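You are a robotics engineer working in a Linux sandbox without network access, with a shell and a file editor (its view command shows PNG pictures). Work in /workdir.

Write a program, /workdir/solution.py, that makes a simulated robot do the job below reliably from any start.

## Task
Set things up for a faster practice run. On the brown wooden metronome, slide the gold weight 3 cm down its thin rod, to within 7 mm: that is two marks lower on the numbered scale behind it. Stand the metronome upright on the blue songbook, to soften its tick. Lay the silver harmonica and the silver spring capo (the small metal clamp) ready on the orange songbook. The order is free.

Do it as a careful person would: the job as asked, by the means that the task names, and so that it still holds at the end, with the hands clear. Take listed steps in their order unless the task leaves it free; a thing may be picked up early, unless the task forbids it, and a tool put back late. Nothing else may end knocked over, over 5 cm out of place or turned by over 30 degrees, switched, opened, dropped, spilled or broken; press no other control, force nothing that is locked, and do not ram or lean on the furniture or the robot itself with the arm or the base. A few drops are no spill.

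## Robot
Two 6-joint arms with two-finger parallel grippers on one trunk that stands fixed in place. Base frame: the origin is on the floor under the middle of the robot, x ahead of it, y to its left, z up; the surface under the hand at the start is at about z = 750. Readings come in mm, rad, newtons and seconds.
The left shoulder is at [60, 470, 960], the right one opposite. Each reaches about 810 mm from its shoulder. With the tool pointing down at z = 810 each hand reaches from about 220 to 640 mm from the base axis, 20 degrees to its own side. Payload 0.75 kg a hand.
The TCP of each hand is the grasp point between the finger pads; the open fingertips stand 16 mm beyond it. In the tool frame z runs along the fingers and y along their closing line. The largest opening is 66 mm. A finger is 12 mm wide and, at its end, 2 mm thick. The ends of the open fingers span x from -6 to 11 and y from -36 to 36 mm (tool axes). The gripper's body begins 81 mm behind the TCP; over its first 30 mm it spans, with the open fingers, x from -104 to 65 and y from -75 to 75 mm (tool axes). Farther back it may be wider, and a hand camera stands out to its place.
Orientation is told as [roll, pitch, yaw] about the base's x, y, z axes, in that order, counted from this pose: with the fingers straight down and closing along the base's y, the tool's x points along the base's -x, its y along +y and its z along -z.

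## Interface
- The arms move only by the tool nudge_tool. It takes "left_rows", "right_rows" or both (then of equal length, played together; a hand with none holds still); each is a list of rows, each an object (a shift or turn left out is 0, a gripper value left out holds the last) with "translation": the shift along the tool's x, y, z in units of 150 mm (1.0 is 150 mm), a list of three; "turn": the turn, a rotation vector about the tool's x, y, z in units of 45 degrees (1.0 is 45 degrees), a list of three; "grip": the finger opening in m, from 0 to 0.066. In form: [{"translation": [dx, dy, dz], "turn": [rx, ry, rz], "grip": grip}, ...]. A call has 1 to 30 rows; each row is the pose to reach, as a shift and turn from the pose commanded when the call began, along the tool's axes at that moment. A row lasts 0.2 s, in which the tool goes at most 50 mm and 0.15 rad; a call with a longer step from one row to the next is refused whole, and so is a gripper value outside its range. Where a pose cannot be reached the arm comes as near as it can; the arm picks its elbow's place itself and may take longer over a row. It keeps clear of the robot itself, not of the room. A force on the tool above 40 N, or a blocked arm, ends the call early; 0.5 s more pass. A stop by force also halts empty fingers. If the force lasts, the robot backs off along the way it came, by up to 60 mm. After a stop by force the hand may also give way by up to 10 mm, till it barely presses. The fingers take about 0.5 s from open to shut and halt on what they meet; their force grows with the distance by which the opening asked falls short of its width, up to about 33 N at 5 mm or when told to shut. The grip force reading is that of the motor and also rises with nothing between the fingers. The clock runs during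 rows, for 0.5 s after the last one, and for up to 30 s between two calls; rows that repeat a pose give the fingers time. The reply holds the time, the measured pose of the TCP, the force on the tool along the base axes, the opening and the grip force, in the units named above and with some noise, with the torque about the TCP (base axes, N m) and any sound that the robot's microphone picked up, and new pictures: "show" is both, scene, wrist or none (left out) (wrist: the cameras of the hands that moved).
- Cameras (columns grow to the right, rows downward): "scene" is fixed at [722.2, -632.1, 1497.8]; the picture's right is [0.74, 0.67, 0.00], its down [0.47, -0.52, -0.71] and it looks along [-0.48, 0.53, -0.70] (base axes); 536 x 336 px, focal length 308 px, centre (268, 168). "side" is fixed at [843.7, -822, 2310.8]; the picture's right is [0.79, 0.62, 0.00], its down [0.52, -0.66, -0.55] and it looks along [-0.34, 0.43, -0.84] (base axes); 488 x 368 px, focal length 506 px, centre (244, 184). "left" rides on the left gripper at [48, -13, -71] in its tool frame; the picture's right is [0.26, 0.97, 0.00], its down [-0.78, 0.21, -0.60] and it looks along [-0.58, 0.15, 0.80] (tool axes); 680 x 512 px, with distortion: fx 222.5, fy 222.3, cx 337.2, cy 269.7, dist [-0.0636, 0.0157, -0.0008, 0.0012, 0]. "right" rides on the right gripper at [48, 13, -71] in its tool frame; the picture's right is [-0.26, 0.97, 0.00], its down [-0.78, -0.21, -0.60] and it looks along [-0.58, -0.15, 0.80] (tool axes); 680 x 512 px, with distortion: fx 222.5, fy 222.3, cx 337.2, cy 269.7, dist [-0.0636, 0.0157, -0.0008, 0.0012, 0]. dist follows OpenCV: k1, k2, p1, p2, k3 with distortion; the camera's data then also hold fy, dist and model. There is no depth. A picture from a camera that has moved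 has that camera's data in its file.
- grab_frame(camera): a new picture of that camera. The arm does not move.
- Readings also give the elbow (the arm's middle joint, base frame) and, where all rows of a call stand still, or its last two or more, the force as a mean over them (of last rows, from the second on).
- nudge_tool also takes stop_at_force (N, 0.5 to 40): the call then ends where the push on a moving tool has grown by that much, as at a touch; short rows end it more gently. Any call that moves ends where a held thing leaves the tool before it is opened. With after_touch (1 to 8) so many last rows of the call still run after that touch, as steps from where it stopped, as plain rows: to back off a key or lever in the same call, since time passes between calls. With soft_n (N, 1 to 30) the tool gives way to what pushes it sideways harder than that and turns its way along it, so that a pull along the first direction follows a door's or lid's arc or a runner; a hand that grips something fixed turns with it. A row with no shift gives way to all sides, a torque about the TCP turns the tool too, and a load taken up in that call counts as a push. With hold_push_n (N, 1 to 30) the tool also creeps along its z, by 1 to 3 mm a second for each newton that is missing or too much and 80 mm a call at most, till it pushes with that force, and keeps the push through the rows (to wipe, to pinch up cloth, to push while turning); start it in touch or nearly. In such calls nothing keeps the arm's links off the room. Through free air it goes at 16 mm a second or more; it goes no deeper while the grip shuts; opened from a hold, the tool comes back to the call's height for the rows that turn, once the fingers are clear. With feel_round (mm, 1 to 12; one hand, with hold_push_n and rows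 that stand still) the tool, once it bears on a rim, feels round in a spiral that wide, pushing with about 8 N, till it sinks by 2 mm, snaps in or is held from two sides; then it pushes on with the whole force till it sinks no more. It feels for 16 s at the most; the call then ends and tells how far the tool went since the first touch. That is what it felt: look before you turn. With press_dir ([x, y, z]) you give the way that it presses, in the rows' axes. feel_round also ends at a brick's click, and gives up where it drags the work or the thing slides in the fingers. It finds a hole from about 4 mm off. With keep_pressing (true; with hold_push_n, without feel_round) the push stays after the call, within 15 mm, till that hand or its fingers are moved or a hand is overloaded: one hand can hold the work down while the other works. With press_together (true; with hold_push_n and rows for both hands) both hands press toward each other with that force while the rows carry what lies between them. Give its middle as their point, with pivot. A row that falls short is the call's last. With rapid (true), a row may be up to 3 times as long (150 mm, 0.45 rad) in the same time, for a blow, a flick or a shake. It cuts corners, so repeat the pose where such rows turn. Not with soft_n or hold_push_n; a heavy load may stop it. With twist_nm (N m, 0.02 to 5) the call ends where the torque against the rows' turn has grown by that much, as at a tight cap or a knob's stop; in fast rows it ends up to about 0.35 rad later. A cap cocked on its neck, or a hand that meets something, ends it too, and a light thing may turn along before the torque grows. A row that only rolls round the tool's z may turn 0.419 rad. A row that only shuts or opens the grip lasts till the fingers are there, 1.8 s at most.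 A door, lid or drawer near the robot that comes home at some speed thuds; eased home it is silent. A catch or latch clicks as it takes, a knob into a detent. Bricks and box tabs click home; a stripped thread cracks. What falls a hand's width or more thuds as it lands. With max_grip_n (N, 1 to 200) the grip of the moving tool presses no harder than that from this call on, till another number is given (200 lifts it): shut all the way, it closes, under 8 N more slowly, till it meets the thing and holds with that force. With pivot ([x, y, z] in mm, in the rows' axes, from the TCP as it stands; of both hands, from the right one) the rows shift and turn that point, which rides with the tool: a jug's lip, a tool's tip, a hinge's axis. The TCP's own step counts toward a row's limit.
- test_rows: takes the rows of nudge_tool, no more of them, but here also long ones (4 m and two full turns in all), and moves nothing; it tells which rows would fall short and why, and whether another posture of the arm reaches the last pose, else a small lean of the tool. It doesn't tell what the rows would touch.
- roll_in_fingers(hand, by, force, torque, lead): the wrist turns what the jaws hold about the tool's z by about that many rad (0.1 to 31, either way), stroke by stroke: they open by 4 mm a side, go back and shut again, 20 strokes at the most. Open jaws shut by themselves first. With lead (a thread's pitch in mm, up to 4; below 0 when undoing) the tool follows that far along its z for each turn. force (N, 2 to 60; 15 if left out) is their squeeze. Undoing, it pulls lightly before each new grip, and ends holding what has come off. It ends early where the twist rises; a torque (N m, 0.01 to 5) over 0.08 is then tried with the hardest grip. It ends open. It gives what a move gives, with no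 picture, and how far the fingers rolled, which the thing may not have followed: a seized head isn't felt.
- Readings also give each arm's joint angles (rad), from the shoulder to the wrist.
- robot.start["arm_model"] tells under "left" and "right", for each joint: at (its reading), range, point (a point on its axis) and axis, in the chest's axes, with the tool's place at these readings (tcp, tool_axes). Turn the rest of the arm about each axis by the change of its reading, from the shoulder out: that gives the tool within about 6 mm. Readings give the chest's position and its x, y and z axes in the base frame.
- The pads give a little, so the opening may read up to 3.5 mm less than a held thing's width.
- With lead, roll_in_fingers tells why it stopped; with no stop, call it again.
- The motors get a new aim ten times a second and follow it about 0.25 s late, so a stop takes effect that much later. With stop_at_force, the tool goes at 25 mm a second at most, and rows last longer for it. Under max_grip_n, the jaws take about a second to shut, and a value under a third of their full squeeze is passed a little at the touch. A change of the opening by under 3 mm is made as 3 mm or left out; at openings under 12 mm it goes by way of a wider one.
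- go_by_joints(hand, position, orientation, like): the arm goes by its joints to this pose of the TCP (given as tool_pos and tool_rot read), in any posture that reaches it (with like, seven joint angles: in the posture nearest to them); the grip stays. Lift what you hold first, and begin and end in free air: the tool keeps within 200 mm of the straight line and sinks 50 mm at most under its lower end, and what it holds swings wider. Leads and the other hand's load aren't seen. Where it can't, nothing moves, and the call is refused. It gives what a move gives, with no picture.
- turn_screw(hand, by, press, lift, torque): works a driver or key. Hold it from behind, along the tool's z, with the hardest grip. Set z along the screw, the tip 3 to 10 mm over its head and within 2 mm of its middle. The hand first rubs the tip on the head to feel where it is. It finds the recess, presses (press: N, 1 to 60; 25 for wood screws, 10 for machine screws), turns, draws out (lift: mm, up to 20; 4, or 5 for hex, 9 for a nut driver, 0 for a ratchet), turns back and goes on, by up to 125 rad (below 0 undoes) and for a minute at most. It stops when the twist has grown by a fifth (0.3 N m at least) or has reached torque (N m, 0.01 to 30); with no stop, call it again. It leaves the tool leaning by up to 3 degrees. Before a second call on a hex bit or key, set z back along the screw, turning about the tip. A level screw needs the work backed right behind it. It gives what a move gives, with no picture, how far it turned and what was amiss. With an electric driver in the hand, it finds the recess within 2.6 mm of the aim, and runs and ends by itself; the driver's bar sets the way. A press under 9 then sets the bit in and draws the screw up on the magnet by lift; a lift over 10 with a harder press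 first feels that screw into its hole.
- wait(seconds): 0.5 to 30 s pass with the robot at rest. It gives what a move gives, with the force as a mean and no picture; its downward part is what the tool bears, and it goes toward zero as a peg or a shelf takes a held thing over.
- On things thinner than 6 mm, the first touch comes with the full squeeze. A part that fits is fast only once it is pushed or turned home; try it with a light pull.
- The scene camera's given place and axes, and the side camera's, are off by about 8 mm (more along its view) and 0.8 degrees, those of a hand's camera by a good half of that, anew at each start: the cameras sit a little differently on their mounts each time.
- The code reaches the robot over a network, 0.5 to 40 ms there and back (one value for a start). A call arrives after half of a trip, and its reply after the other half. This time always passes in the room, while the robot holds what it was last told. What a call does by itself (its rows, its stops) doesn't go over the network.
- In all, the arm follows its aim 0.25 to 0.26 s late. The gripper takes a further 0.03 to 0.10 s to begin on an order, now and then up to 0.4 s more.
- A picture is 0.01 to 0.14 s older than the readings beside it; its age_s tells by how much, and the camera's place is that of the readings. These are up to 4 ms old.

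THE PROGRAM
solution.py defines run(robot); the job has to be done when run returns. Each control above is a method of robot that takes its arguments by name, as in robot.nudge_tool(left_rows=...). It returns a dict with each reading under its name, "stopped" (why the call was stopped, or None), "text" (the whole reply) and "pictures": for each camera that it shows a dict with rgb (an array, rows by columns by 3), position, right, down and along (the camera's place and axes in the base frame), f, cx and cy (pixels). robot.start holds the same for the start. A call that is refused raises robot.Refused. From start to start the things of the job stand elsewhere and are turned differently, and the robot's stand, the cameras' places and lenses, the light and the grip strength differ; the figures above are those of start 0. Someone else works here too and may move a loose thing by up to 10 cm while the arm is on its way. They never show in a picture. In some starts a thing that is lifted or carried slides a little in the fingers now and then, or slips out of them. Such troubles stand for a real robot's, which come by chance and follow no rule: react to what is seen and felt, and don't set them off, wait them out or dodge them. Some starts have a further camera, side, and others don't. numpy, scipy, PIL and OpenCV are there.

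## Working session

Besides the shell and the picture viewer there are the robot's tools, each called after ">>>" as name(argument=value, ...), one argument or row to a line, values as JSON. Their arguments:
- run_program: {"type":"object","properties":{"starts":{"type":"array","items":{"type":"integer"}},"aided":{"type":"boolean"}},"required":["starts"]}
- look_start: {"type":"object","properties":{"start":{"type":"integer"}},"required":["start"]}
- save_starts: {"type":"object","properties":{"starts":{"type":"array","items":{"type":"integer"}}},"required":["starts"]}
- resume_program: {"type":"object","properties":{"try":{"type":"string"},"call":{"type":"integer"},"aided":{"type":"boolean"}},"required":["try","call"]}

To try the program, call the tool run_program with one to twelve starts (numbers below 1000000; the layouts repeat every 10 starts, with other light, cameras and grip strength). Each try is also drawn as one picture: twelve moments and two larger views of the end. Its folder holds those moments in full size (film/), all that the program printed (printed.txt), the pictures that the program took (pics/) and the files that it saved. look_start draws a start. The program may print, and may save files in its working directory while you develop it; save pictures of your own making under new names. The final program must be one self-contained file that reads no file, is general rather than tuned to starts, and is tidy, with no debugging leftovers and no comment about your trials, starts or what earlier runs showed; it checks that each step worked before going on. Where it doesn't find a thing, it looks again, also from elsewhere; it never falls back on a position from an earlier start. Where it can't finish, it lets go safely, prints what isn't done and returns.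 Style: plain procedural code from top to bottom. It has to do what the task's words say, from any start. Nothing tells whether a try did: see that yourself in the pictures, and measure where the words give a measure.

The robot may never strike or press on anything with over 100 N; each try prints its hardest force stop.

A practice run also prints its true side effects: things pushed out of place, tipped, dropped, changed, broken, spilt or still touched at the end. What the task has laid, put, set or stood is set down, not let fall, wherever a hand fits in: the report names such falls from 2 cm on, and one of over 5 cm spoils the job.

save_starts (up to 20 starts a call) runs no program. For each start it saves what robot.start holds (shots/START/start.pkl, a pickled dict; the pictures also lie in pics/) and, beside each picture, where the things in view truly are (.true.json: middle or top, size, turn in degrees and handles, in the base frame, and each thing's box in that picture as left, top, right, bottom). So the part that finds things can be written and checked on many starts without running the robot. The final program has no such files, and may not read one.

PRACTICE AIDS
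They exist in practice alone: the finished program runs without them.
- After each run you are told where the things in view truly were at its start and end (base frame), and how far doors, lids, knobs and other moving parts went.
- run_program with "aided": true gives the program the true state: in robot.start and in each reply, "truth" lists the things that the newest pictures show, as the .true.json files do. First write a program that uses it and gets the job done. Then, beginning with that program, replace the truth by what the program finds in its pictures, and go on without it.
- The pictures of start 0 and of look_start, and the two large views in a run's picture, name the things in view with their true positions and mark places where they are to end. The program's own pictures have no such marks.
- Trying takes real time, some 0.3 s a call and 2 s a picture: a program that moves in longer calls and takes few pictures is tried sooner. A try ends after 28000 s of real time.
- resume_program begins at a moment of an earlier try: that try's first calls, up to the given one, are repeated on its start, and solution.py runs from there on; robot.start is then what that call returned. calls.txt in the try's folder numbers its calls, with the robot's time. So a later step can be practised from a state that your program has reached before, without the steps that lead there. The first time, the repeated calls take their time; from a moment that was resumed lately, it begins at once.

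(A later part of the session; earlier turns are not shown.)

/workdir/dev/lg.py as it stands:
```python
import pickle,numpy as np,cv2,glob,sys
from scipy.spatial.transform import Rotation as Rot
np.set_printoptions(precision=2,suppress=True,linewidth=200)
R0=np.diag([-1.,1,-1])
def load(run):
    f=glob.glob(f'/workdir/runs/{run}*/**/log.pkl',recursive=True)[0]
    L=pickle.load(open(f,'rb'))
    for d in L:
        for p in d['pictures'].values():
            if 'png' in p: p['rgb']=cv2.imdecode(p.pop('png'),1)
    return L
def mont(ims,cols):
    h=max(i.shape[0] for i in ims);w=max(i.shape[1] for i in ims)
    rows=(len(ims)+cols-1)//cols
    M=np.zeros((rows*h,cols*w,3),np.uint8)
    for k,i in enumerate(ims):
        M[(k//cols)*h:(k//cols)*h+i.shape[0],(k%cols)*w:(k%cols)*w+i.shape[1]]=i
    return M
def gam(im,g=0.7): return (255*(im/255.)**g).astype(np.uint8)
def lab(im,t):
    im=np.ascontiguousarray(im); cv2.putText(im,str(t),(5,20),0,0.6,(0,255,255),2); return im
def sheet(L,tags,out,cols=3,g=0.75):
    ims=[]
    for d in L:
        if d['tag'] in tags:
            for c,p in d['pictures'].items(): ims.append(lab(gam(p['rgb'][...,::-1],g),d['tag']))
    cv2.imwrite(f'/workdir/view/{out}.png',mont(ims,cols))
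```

View /workdir/view/a.png

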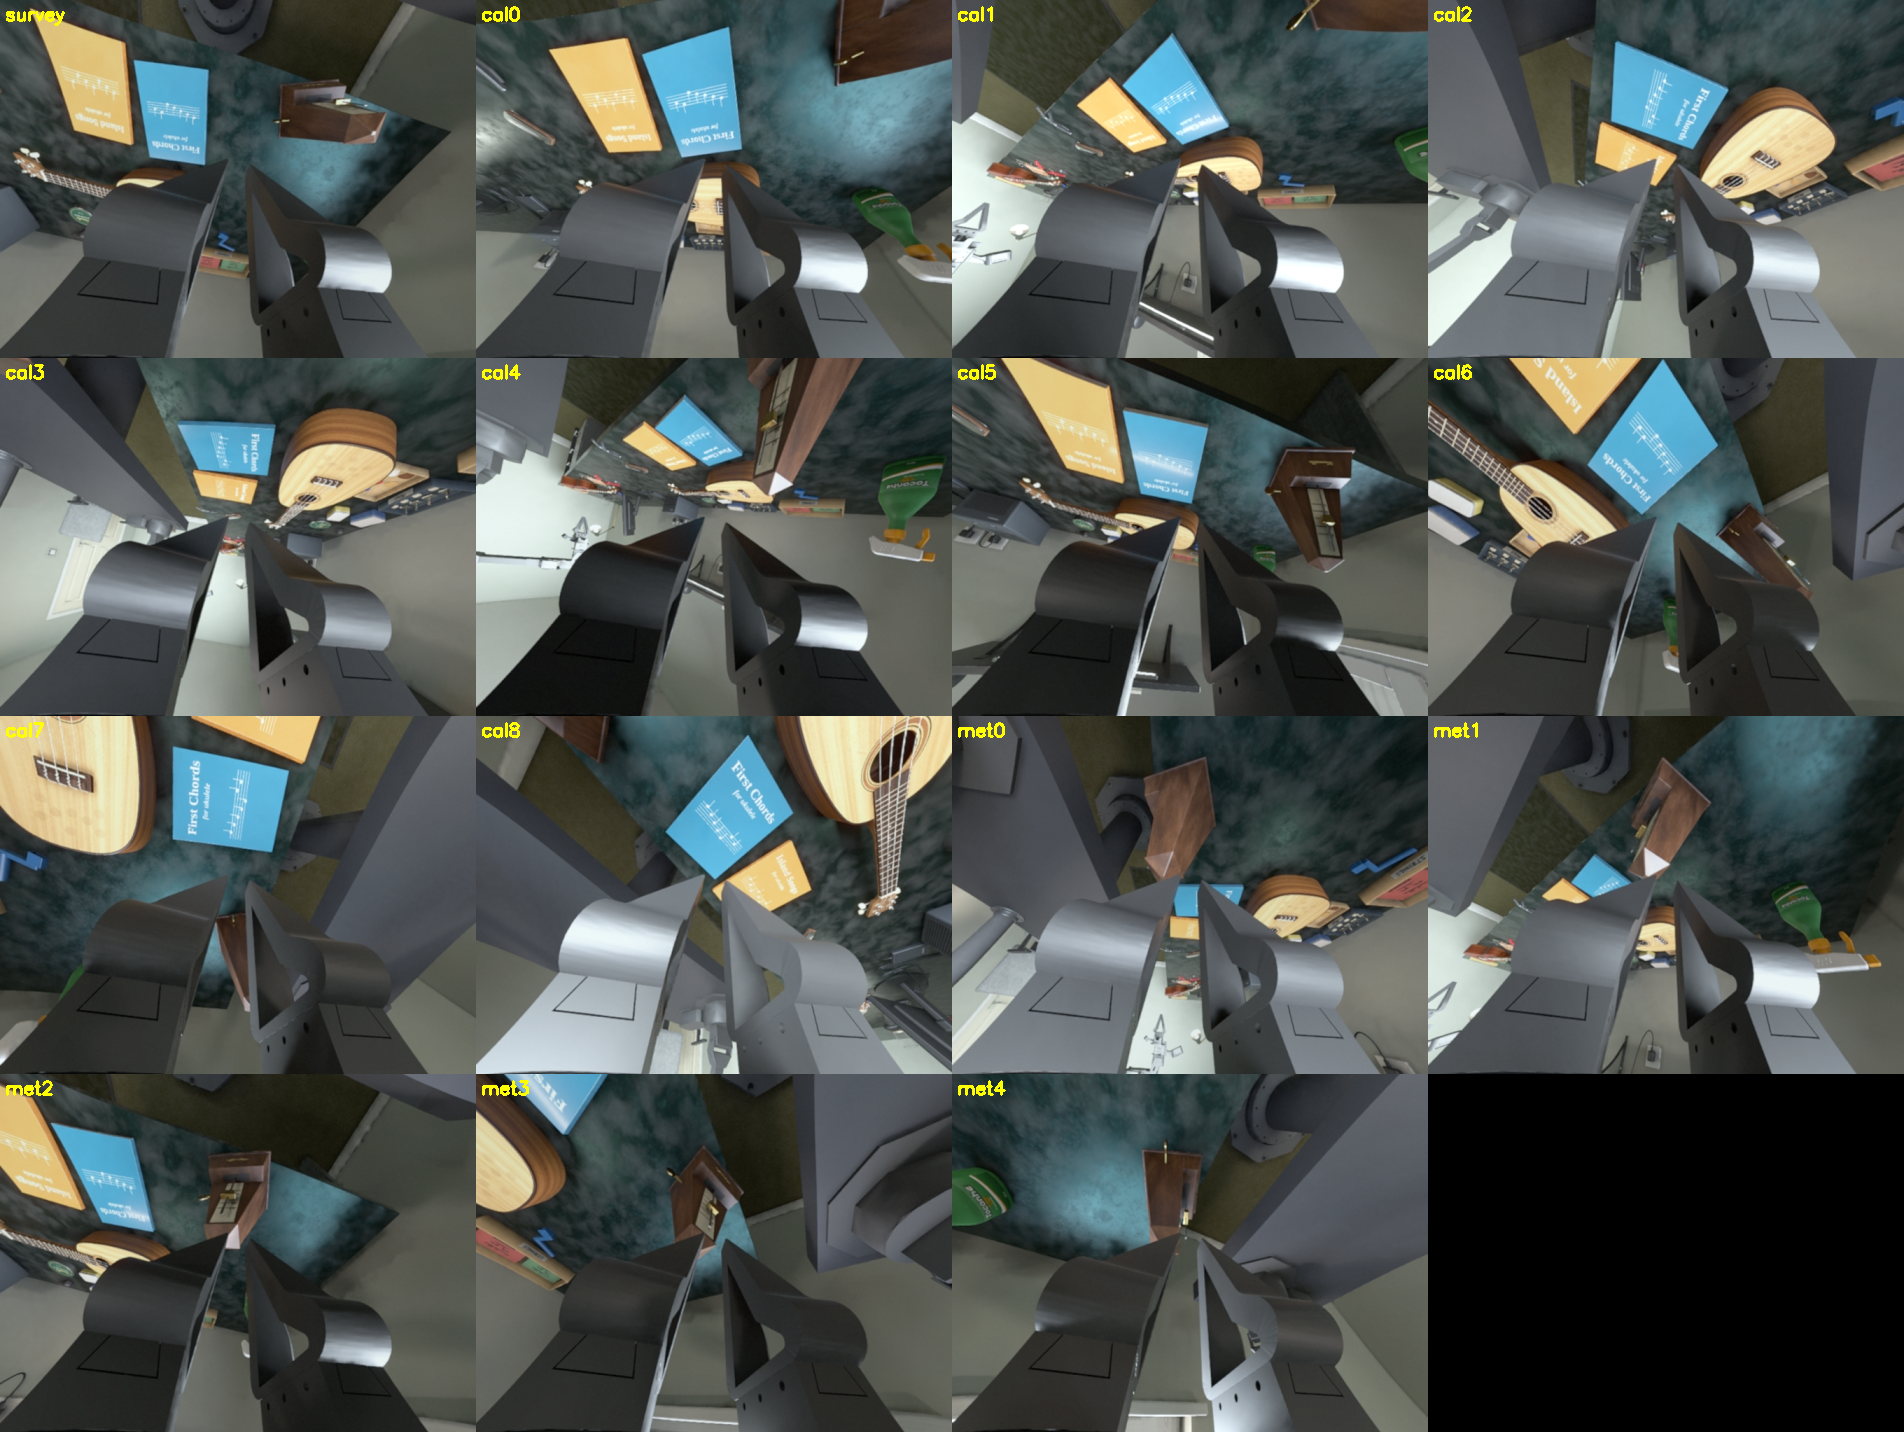

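View /workdir/view/b.png

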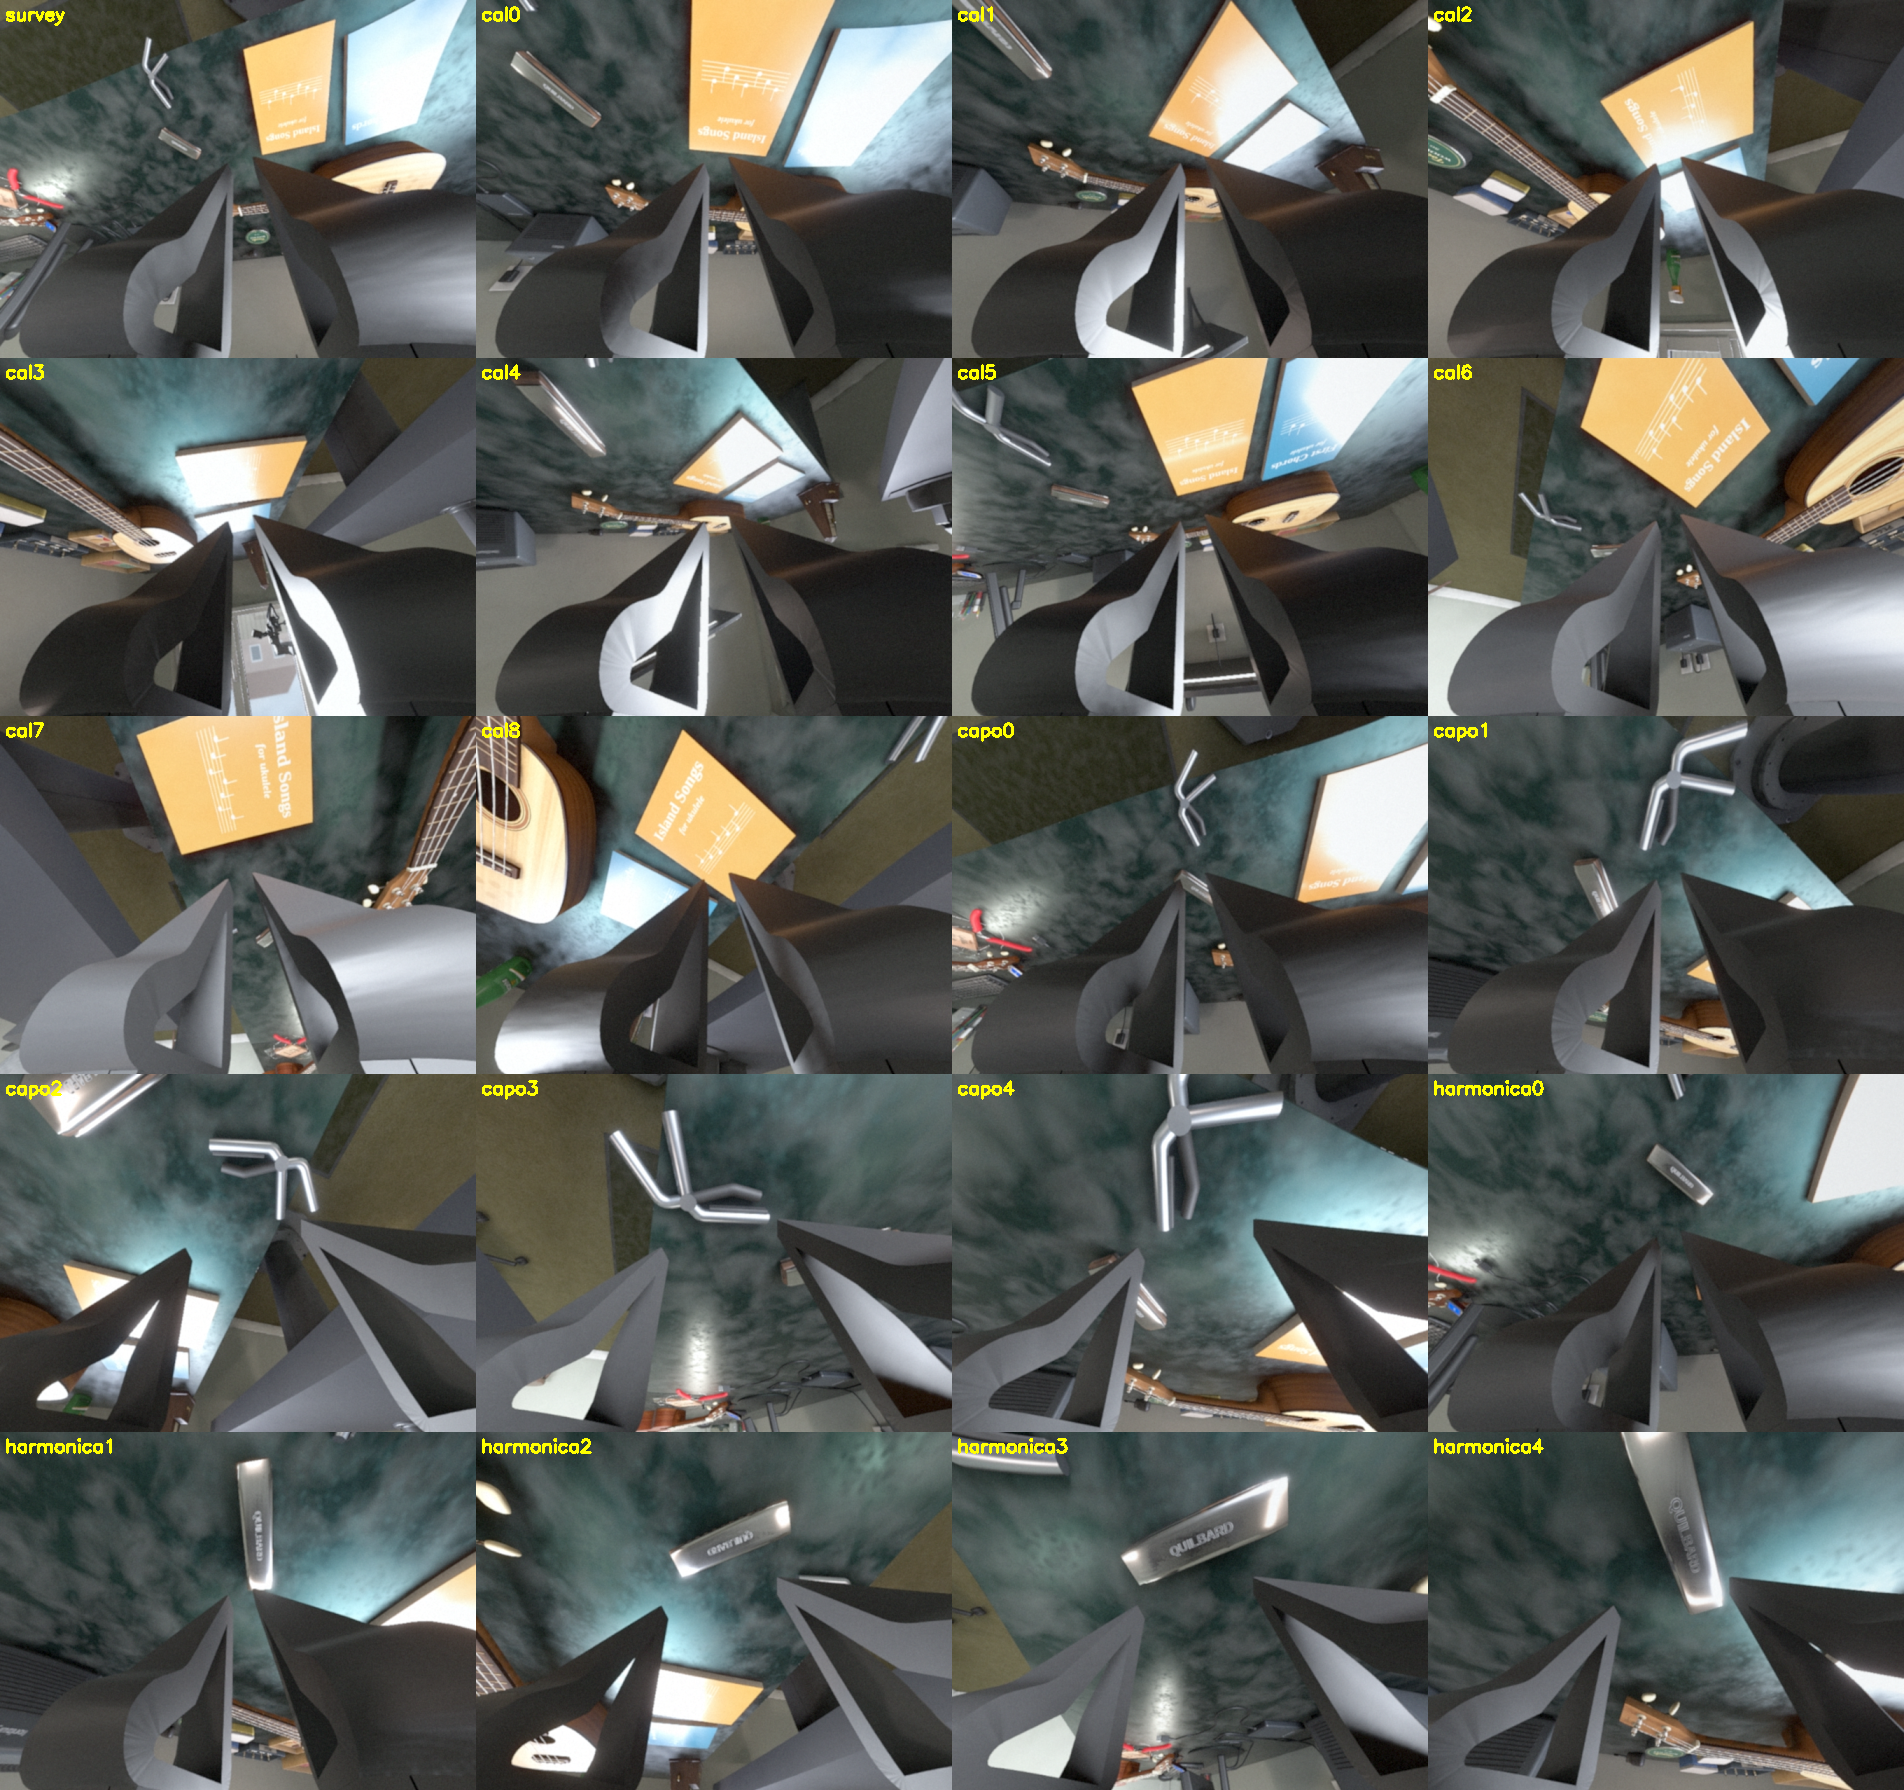

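```bash
cd /workdir/dev; cat vis0.py | head -120; python3 - <<'E'
from lg import *
L=load('006_start0')
for t in L[0]['truth']: print(t)
E
```

```text
import numpy as np, cv2
from scipy.spatial.transform import Rotation as Rot
from scipy.ndimage import map_coordinates
def rv(w): return cv2.Rodrigues(np.asarray(w,float))[0]
def rz(a): return rv([0,0,a])
def frustum(z0,w0,f0,b0,z1,w1,f1,b1):
    return np.array([[-w0,f0,z0],[w0,f0,z0],[w0,b0,z0],[-w0,b0,z0],[-w1,f1,z1],[w1,f1,z1],[w1,b1,z1],[-w1,b1,z1]],float)
FACES=[(0,3,2),(4,5,6),(0,1,5),(1,2,6),(2,3,7),(3,0,4)]
TOP=[(4,5),(5,6),(6,7),(7,4)];FOOT=[(0,1),(1,2),(2,3),(3,0)];POST=[(0,4),(1,5),(2,6),(3,7)]
def planes(V):
    n=np.array([np.cross(V[b]-V[a],V[c]-V[a]) for a,b,c in FACES]);n/=np.linalg.norm(n,axis=1)[:,None]
    return n,(n*V[[f[0] for f in FACES]]).sum(1)
def shape(solids,lines,pitch):
    P,T,I=[],[],[]
    for i,(a,b) in enumerate(lines):
        a,b=np.array(a,float),np.array(b,float);l=np.linalg.norm(b-a);n=max(2,int(l/pitch))
        for u in (np.arange(n)+1)/(n+1): P.append(a+u*(b-a));T.append((b-a)/l);I.append(i)
    return dict(P=np.array(P),T=np.array(T),I=np.array(I),solids=[planes(V) for V in solids],V=solids,lines=lines)
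def ed(V,E): return [(V[a],V[b]) for a,b in E]
MP=dict(h0=7,w0=55,d0=53,h1=64.3,w1=44.4,f1=45.7,f2=21.9,b1=42,h2=205.2,w2=18,f3=19.9,b3=10.9,ya=-5.6,sw=13.5,s0=68.6,s1=200,m0=104.5,mw=11.6,cw=18.5,cf=21,cb=11.5,pw=58,pd=56,top=222)
def metro(P=MP,pitch=5):
    g=type('o',(),P)
    A=frustum(0,g.pw,-g.pd,g.pd,g.h0,g.pw,-g.pd,g.pd);B=frustum(g.h0,g.w0,-g.d0,g.d0,g.h1,g.w1,-g.f1,g.b1)
    C=frustum(g.h1,g.w1,-g.f2,g.b1,g.h2,g.w2,-g.f3,g.b3);D=frustum(g.h2,g.cw,-g.cf,g.cb,g.top,1.5,g.ya-1.5,g.ya+1.5)
    fy=lambda z:-(g.f2+(g.f3-g.f2)*(z-g.h1)/(g.h2-g.h1))-.5
    S=np.array([[-g.sw,fy(g.s0),g.s0],[g.sw,fy(g.s0),g.s0],[g.sw,fy(g.s1),g.s1],[-g.sw,fy(g.s1),g.s1]])
    lines=ed(A,TOP+FOOT)+ed(B,POST)+[(B[4],B[5]),(B[4],C[0]),(B[5],C[1]),(C[0],C[1])]+ed(C,POST)+ed(D,FOOT+POST)+ed(S,FOOT)
    return shape([A,B,C,D],lines,pitch)
Bk=frustum(0,75,-105,105,12,75,-105,105)
BOOK=shape([Bk],ed(Bk,TOP),6)
METRO=metro()
def mkview(p):
    im=cv2.GaussianBlur(p['rgb'].astype(np.float32),(0,0),0.8)
    return dict(rgb=p['rgb'],im=im,R=np.array([p['right'],p['down'],p['along']]).T,t=np.array(p['position'],float),f=np.array([p['f'],p.get('fy',p['f'])]),c=np.array([p['cx'],p['cy']]),k=np.array(p.get('dist',np.zeros(5))))
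def pix(v,X):
    z=np.maximum(X[...,2],1e-3);x=X[...,0]/z;y=X[...,1]/z;r=x*x+y*y;k=v['k']
    s=1+r*(k[0]+r*k[1])
    return np.stack([x*s+2*k[2]*x*y+k[3]*(r+2*x*x),y*s+k[2]*(r+2*y*y)+2*k[3]*x*y],-1)*v['f']+v['c']
def proj(v,P,R=None,t=None):
    return pix(v,(P-(v['t'] if t is None else t))@(v['R'] if R is None else R))
def hidden(sh,P,eye):
    h=np.zeros(len(P),bool);D=eye-P
    for n,d in sh['solids']:
        a=P@n.T-d+0.15;b=D@n.T
        with np.errstate(divide='ignore',invalid='ignore'): u=-a/b
        lo=np.where(b<0,u,0).max(1);hi=np.where(b>0,u,1).min(1)
        h|=lo<hi
    return h
def points(v,things,mask=None):
    out=[]
    for k,(sh,c,yaw) in enumerate(things):
        Ro=rz(yaw);P=sh['P']@Ro.T+c;T=sh['T']@Ro.T;ok=np.ones(len(P),bool)
        for s2,c2,y2 in things: ok&=~hidden(s2,(P-c2)@rz(y2),(v['t']-c2)@rz(y2))
        uv=proj(v,P);H,W=v['im'].shape[:2]
        ok&=(uv[:,0]>3)&(uv[:,0]<W-4)&(uv[:,1]>3)&(uv[:,1]<H-4)
        if mask is not None: ok[ok]&=mask[uv[ok,1].astype(int),uv[ok,0].astype(int)]
        out.append((P[ok],T[ok],np.full(ok.sum(),k),np.nonzero(ok)[0]))
    P,T,K,I=[np.concatenate(x) for x in zip(*out)]
    uv=proj(v,P);tt=proj(v,P+T*.5)-uv;tt/=np.linalg.norm(tt,axis=1)[:,None]+1e-9
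    return P,K,I,uv,np.stack([-tt[:,1],tt[:,0]],1)
def samp(im,uv):
    s=uv.shape[:-1];m=uv.reshape(s[0],-1,2).astype(np.float32)
    return cv2.remap(im,m,None,cv2.INTER_LINEAR,borderMode=cv2.BORDER_REPLICATE).reshape(s+im.shape[2:])
def match(v,uv,n,rng):
    s=np.arange(-rng-1,rng+1.01,.5);tt=np.stack([n[:,1],-n[:,0]],1)
    G=uv[:,None,None]+s[None,:,None,None]*n[:,None,None]+np.arange(-2,3)[None,None,:,None]*tt[:,None,None]
    prof=samp(v['im'],G).mean(2);e=np.linalg.norm(prof[:,2:]-prof[:,:-2],axis=2);s=s[1:-1]
    pk=(e[:,1:-1]>=e[:,2:])&(e[:,1:-1]>e[:,:-2])
    sc=pk*e[:,1:-1]/(e[:,1:-1]+8)*np.exp(-.5*(s[1:-1]/rng)**2)
    j=sc.argmax(1)+1;i=np.arange(len(j));a,b,c=e[i,j-1],e[i,j],e[i,j+1]
    off=s[j]+.25*np.clip((a-c)/np.minimum(a-2*b+c,-1e-6),-1,1)
    return uv+off[:,None]*n,(sc.max(1)>0)*b**2/(b**2+25),off
def tensor(v,sig):
    gx=cv2.Sobel(v['im'],-1,1,0)/8;gy=cv2.Sobel(v['im'],-1,0,1)/8
    a,b=(gx*gx-gy*gy).sum(2),2*(gx*gy).sum(2);m=(gx*gx+gy*gy).sum(2)+25
    return cv2.GaussianBlur(np.stack([a/m,b/m],2),(0,0),sig)
def coarse(v,things,mask,span=8):
    P,K,I,uv,n=points(v,things,mask);J=tensor(v,2.5)*mask[...,None]
    if len(P)<20: return 0
    g=np.radians(np.arange(-span,span+.1,1.));W=np.stack(np.meshgrid(g,g,g),-1).reshape(-1,3)
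    Rs=Rot.from_rotvec(W).as_matrix()@v['R']
    U=pix(v,(P-v['t'])[::2]@Rs);n=n[::2];q=np.stack([n[:,0]**2-n[:,1]**2,2*n[:,0]*n[:,1]],1)
    sc=(samp(J,U)*q).sum(2).mean(1);v['R']=Rs[sc.argmax()];return sc.max()
def refine(v,things,mask,ranges=(8,6,4,3,2,2)):
    R0,t0=v['R'].copy(),v['t'].copy()
    for rng in ranges:
        P,K,I,uv,n=points(v,things,mask)
        if len(P)<20: return None
        m,w,off=match(v,uv,n,rng)
        for it in range(4):
            u=proj(v,P);r=((m-u)*n).sum(1);E=np.eye(3)
            J=np.stack([((proj(v,P,rv(e*1e-4)@v['R'])-u)*n).sum(1)*1e4 for e in E]+[((proj(v,P,None,v['t']+e*.01)-u)*n).sum(1)*100 for e in E],1)
            W=w/(1+(r/(rng*.3))**2)**2
            pr=np.r_[[1/.1**2]*3,[1/10.**2]*3];d0=np.r_[Rot.from_matrix(v['R']@R0.T).as_rotvec(),v['t']-t0]
            H=J.T@(J*W[:,None])+np.diag(pr);d=np.linalg.solve(H,J.T@(W*r)-pr*d0)
            v['R']=rv(d[:3])@v['R'];v['t']=v['t']+d[3:]
    return dict(P=P,K=K,I=I,m=m,n=n,w=w,r=r,W=W,H=H)
def fmask(h,opening,grow=0):
    o=opening/66
    L=[(0,255+60*o),(200-50*o,270+40*o),(335-72*o,215+15*o),(352-72*o,225+15*o),(365-115*o,470),(330-120*o,512),(0,512)]
    Rr=[(680,250-55*o),(450+30*o,245-55*o),(330+85*o,210-25*o),(335+80*o,240),(370+150*o,470),(390+150*o,512),(680,512)]
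    m=np.ones((512,680),np.uint8)
    for p in (L,Rr):
        p=np.array(p)
        if h=='left': p=p*[-1,1]+[688,-12]
        p[:,0]=np.where(p[:,0]<15,0,p[:,0]);p[:,1]=np.where(p[:,1]>495,512,p[:,1])
        cv2.fillPoly(m,[p.astype(np.int32)],0)
    return cv2.erode(m,np.ones((9+grow,9+grow)))>0
def draw(v,things,mask=None,g=0.75):
    im=(255*(v['rgb'][...,::-1]/255.)**g).astype(np.uint8).copy()
    for u in points(v,things,mask)[3]: cv2.circle(im,tuple(int(x) for x in np.round(u*16)),10,(0,255,0),-1,cv2.LINE_AA,4)
    return im
{'name': 'harmonica', 'centre': [469.0, -384.0, 760.0], 'size': [102.0, 28.0, 21.0], 'yaw': 39.0, 'tilt': 0, 'foot_top_z': [750.0, 771.0]}
{'name': 'songbook', 'centre': [440.0, -120.0, 756.0], 'size': [150.0, 210.0, 12.0], 'yaw': -90.0, 'tilt': 0, 'foot_top_z': [750.0, 762.0]}
{'name': 'metronome weight', 'centre': [329.0, 340.0, 893.0], 'moves': 'slides', 'axis': [0.0, 0.0, 1.0], 'now': -0.0, 'shut_open': [-45.0, 15.0]}
{'name': 'metronome', 'centre': [356.0, 350.0, 861.0], 'size': [116.0, 112.0, 222.0], 'yaw': -69.0, 'tilt': 0, 'foot_top_z': [750.0, 972.0]}
{'name': 'songbook', 'centre': [453.0, 66.0, 756.0], 'size': [150.0, 210.0, 12.0], 'yaw': -83.0, 'tilt': 0, 'foot_top_z': [750.0, 762.0]}
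{'name': 'ukulele capo', 'centre': [344.0, -355.0, 755.0], 'size': [76.0, 67.0, 14.0], 'yaw': -165.0, 'tilt': 0, 'foot_top_z': [748.0, 762.0]}
{'name': 'metronome winding key', 'centre': [388.0, 287.0, 800.0], 'handles': [[389.0, 285.0, 800.0]], 'moves': 'turns', 'axis': [-0.35, 0.94, 0.0], 'pivot': [379.0, 312.0, 800.0], 'now': 0.0, 'shut_open': [0.0, 2880.0]}
{'name': 'metronome pendulum', 'centre': [329.0, 340.0, 779.0], 'handles': [[329.0, 340.0, 940.0]], 'moves': 'turns', 'axis': [0.94, 0.35, 0.0], 'pivot': [329.0, 340.0, 795.0], 'now': 0.0, 'shut_open': [-32.0, 32.0]}
{'name': 'spruce ukulele a string', 'centre': [673.0, -97.0, 816.0], 'moves': 'slides', 'axis': [-1.0, 0.0, 0.0], 'now': 0.0, 'shut_open': [0.0, 3.0]}
{'name': 'capo lever', 'centre': [320.0, -368.0, 755.0], 'moves': 'turns', 'axis': [0.0, 0.0, -1.0], 'pivot': [326.0, -376.0, 755.0], 'now': 0.0, 'shut_open': [0.0, -24.0]}
{'name': 'spruce ukulele e string', 'centre': [684.0, -97.0, 816.0], 'moves': 'slides', 'axis': [-1.0, 0.0, 0.0], 'now': 0.0, 'shut_open': [0.0, 3.0]}
{'name': 'spruce ukulele c string', 'centre': [695.0, -97.0, 816.0], 'moves': 'slides', 'axis': [-1.0, 0.0, 0.0], 'now': 0.0, 'shut_open': [0.0, 3.0]}
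{'name': 'spruce ukulele g string', 'centre': [706.0, -97.0, 816.0], 'moves': 'slides', 'axis': [-1.0, 0.0, 0.0], 'now': 0.0, 'shut_open': [0.0, 3.0]}
{'name': 'spruce ukulele', 'centre': [690.0, -89.0, 787.0], 'size': [200.0, 597.0, 73.0], 'yaw': 180.0, 'tilt': 0, 'foot_top_z': [750.0, 823.0]}
```

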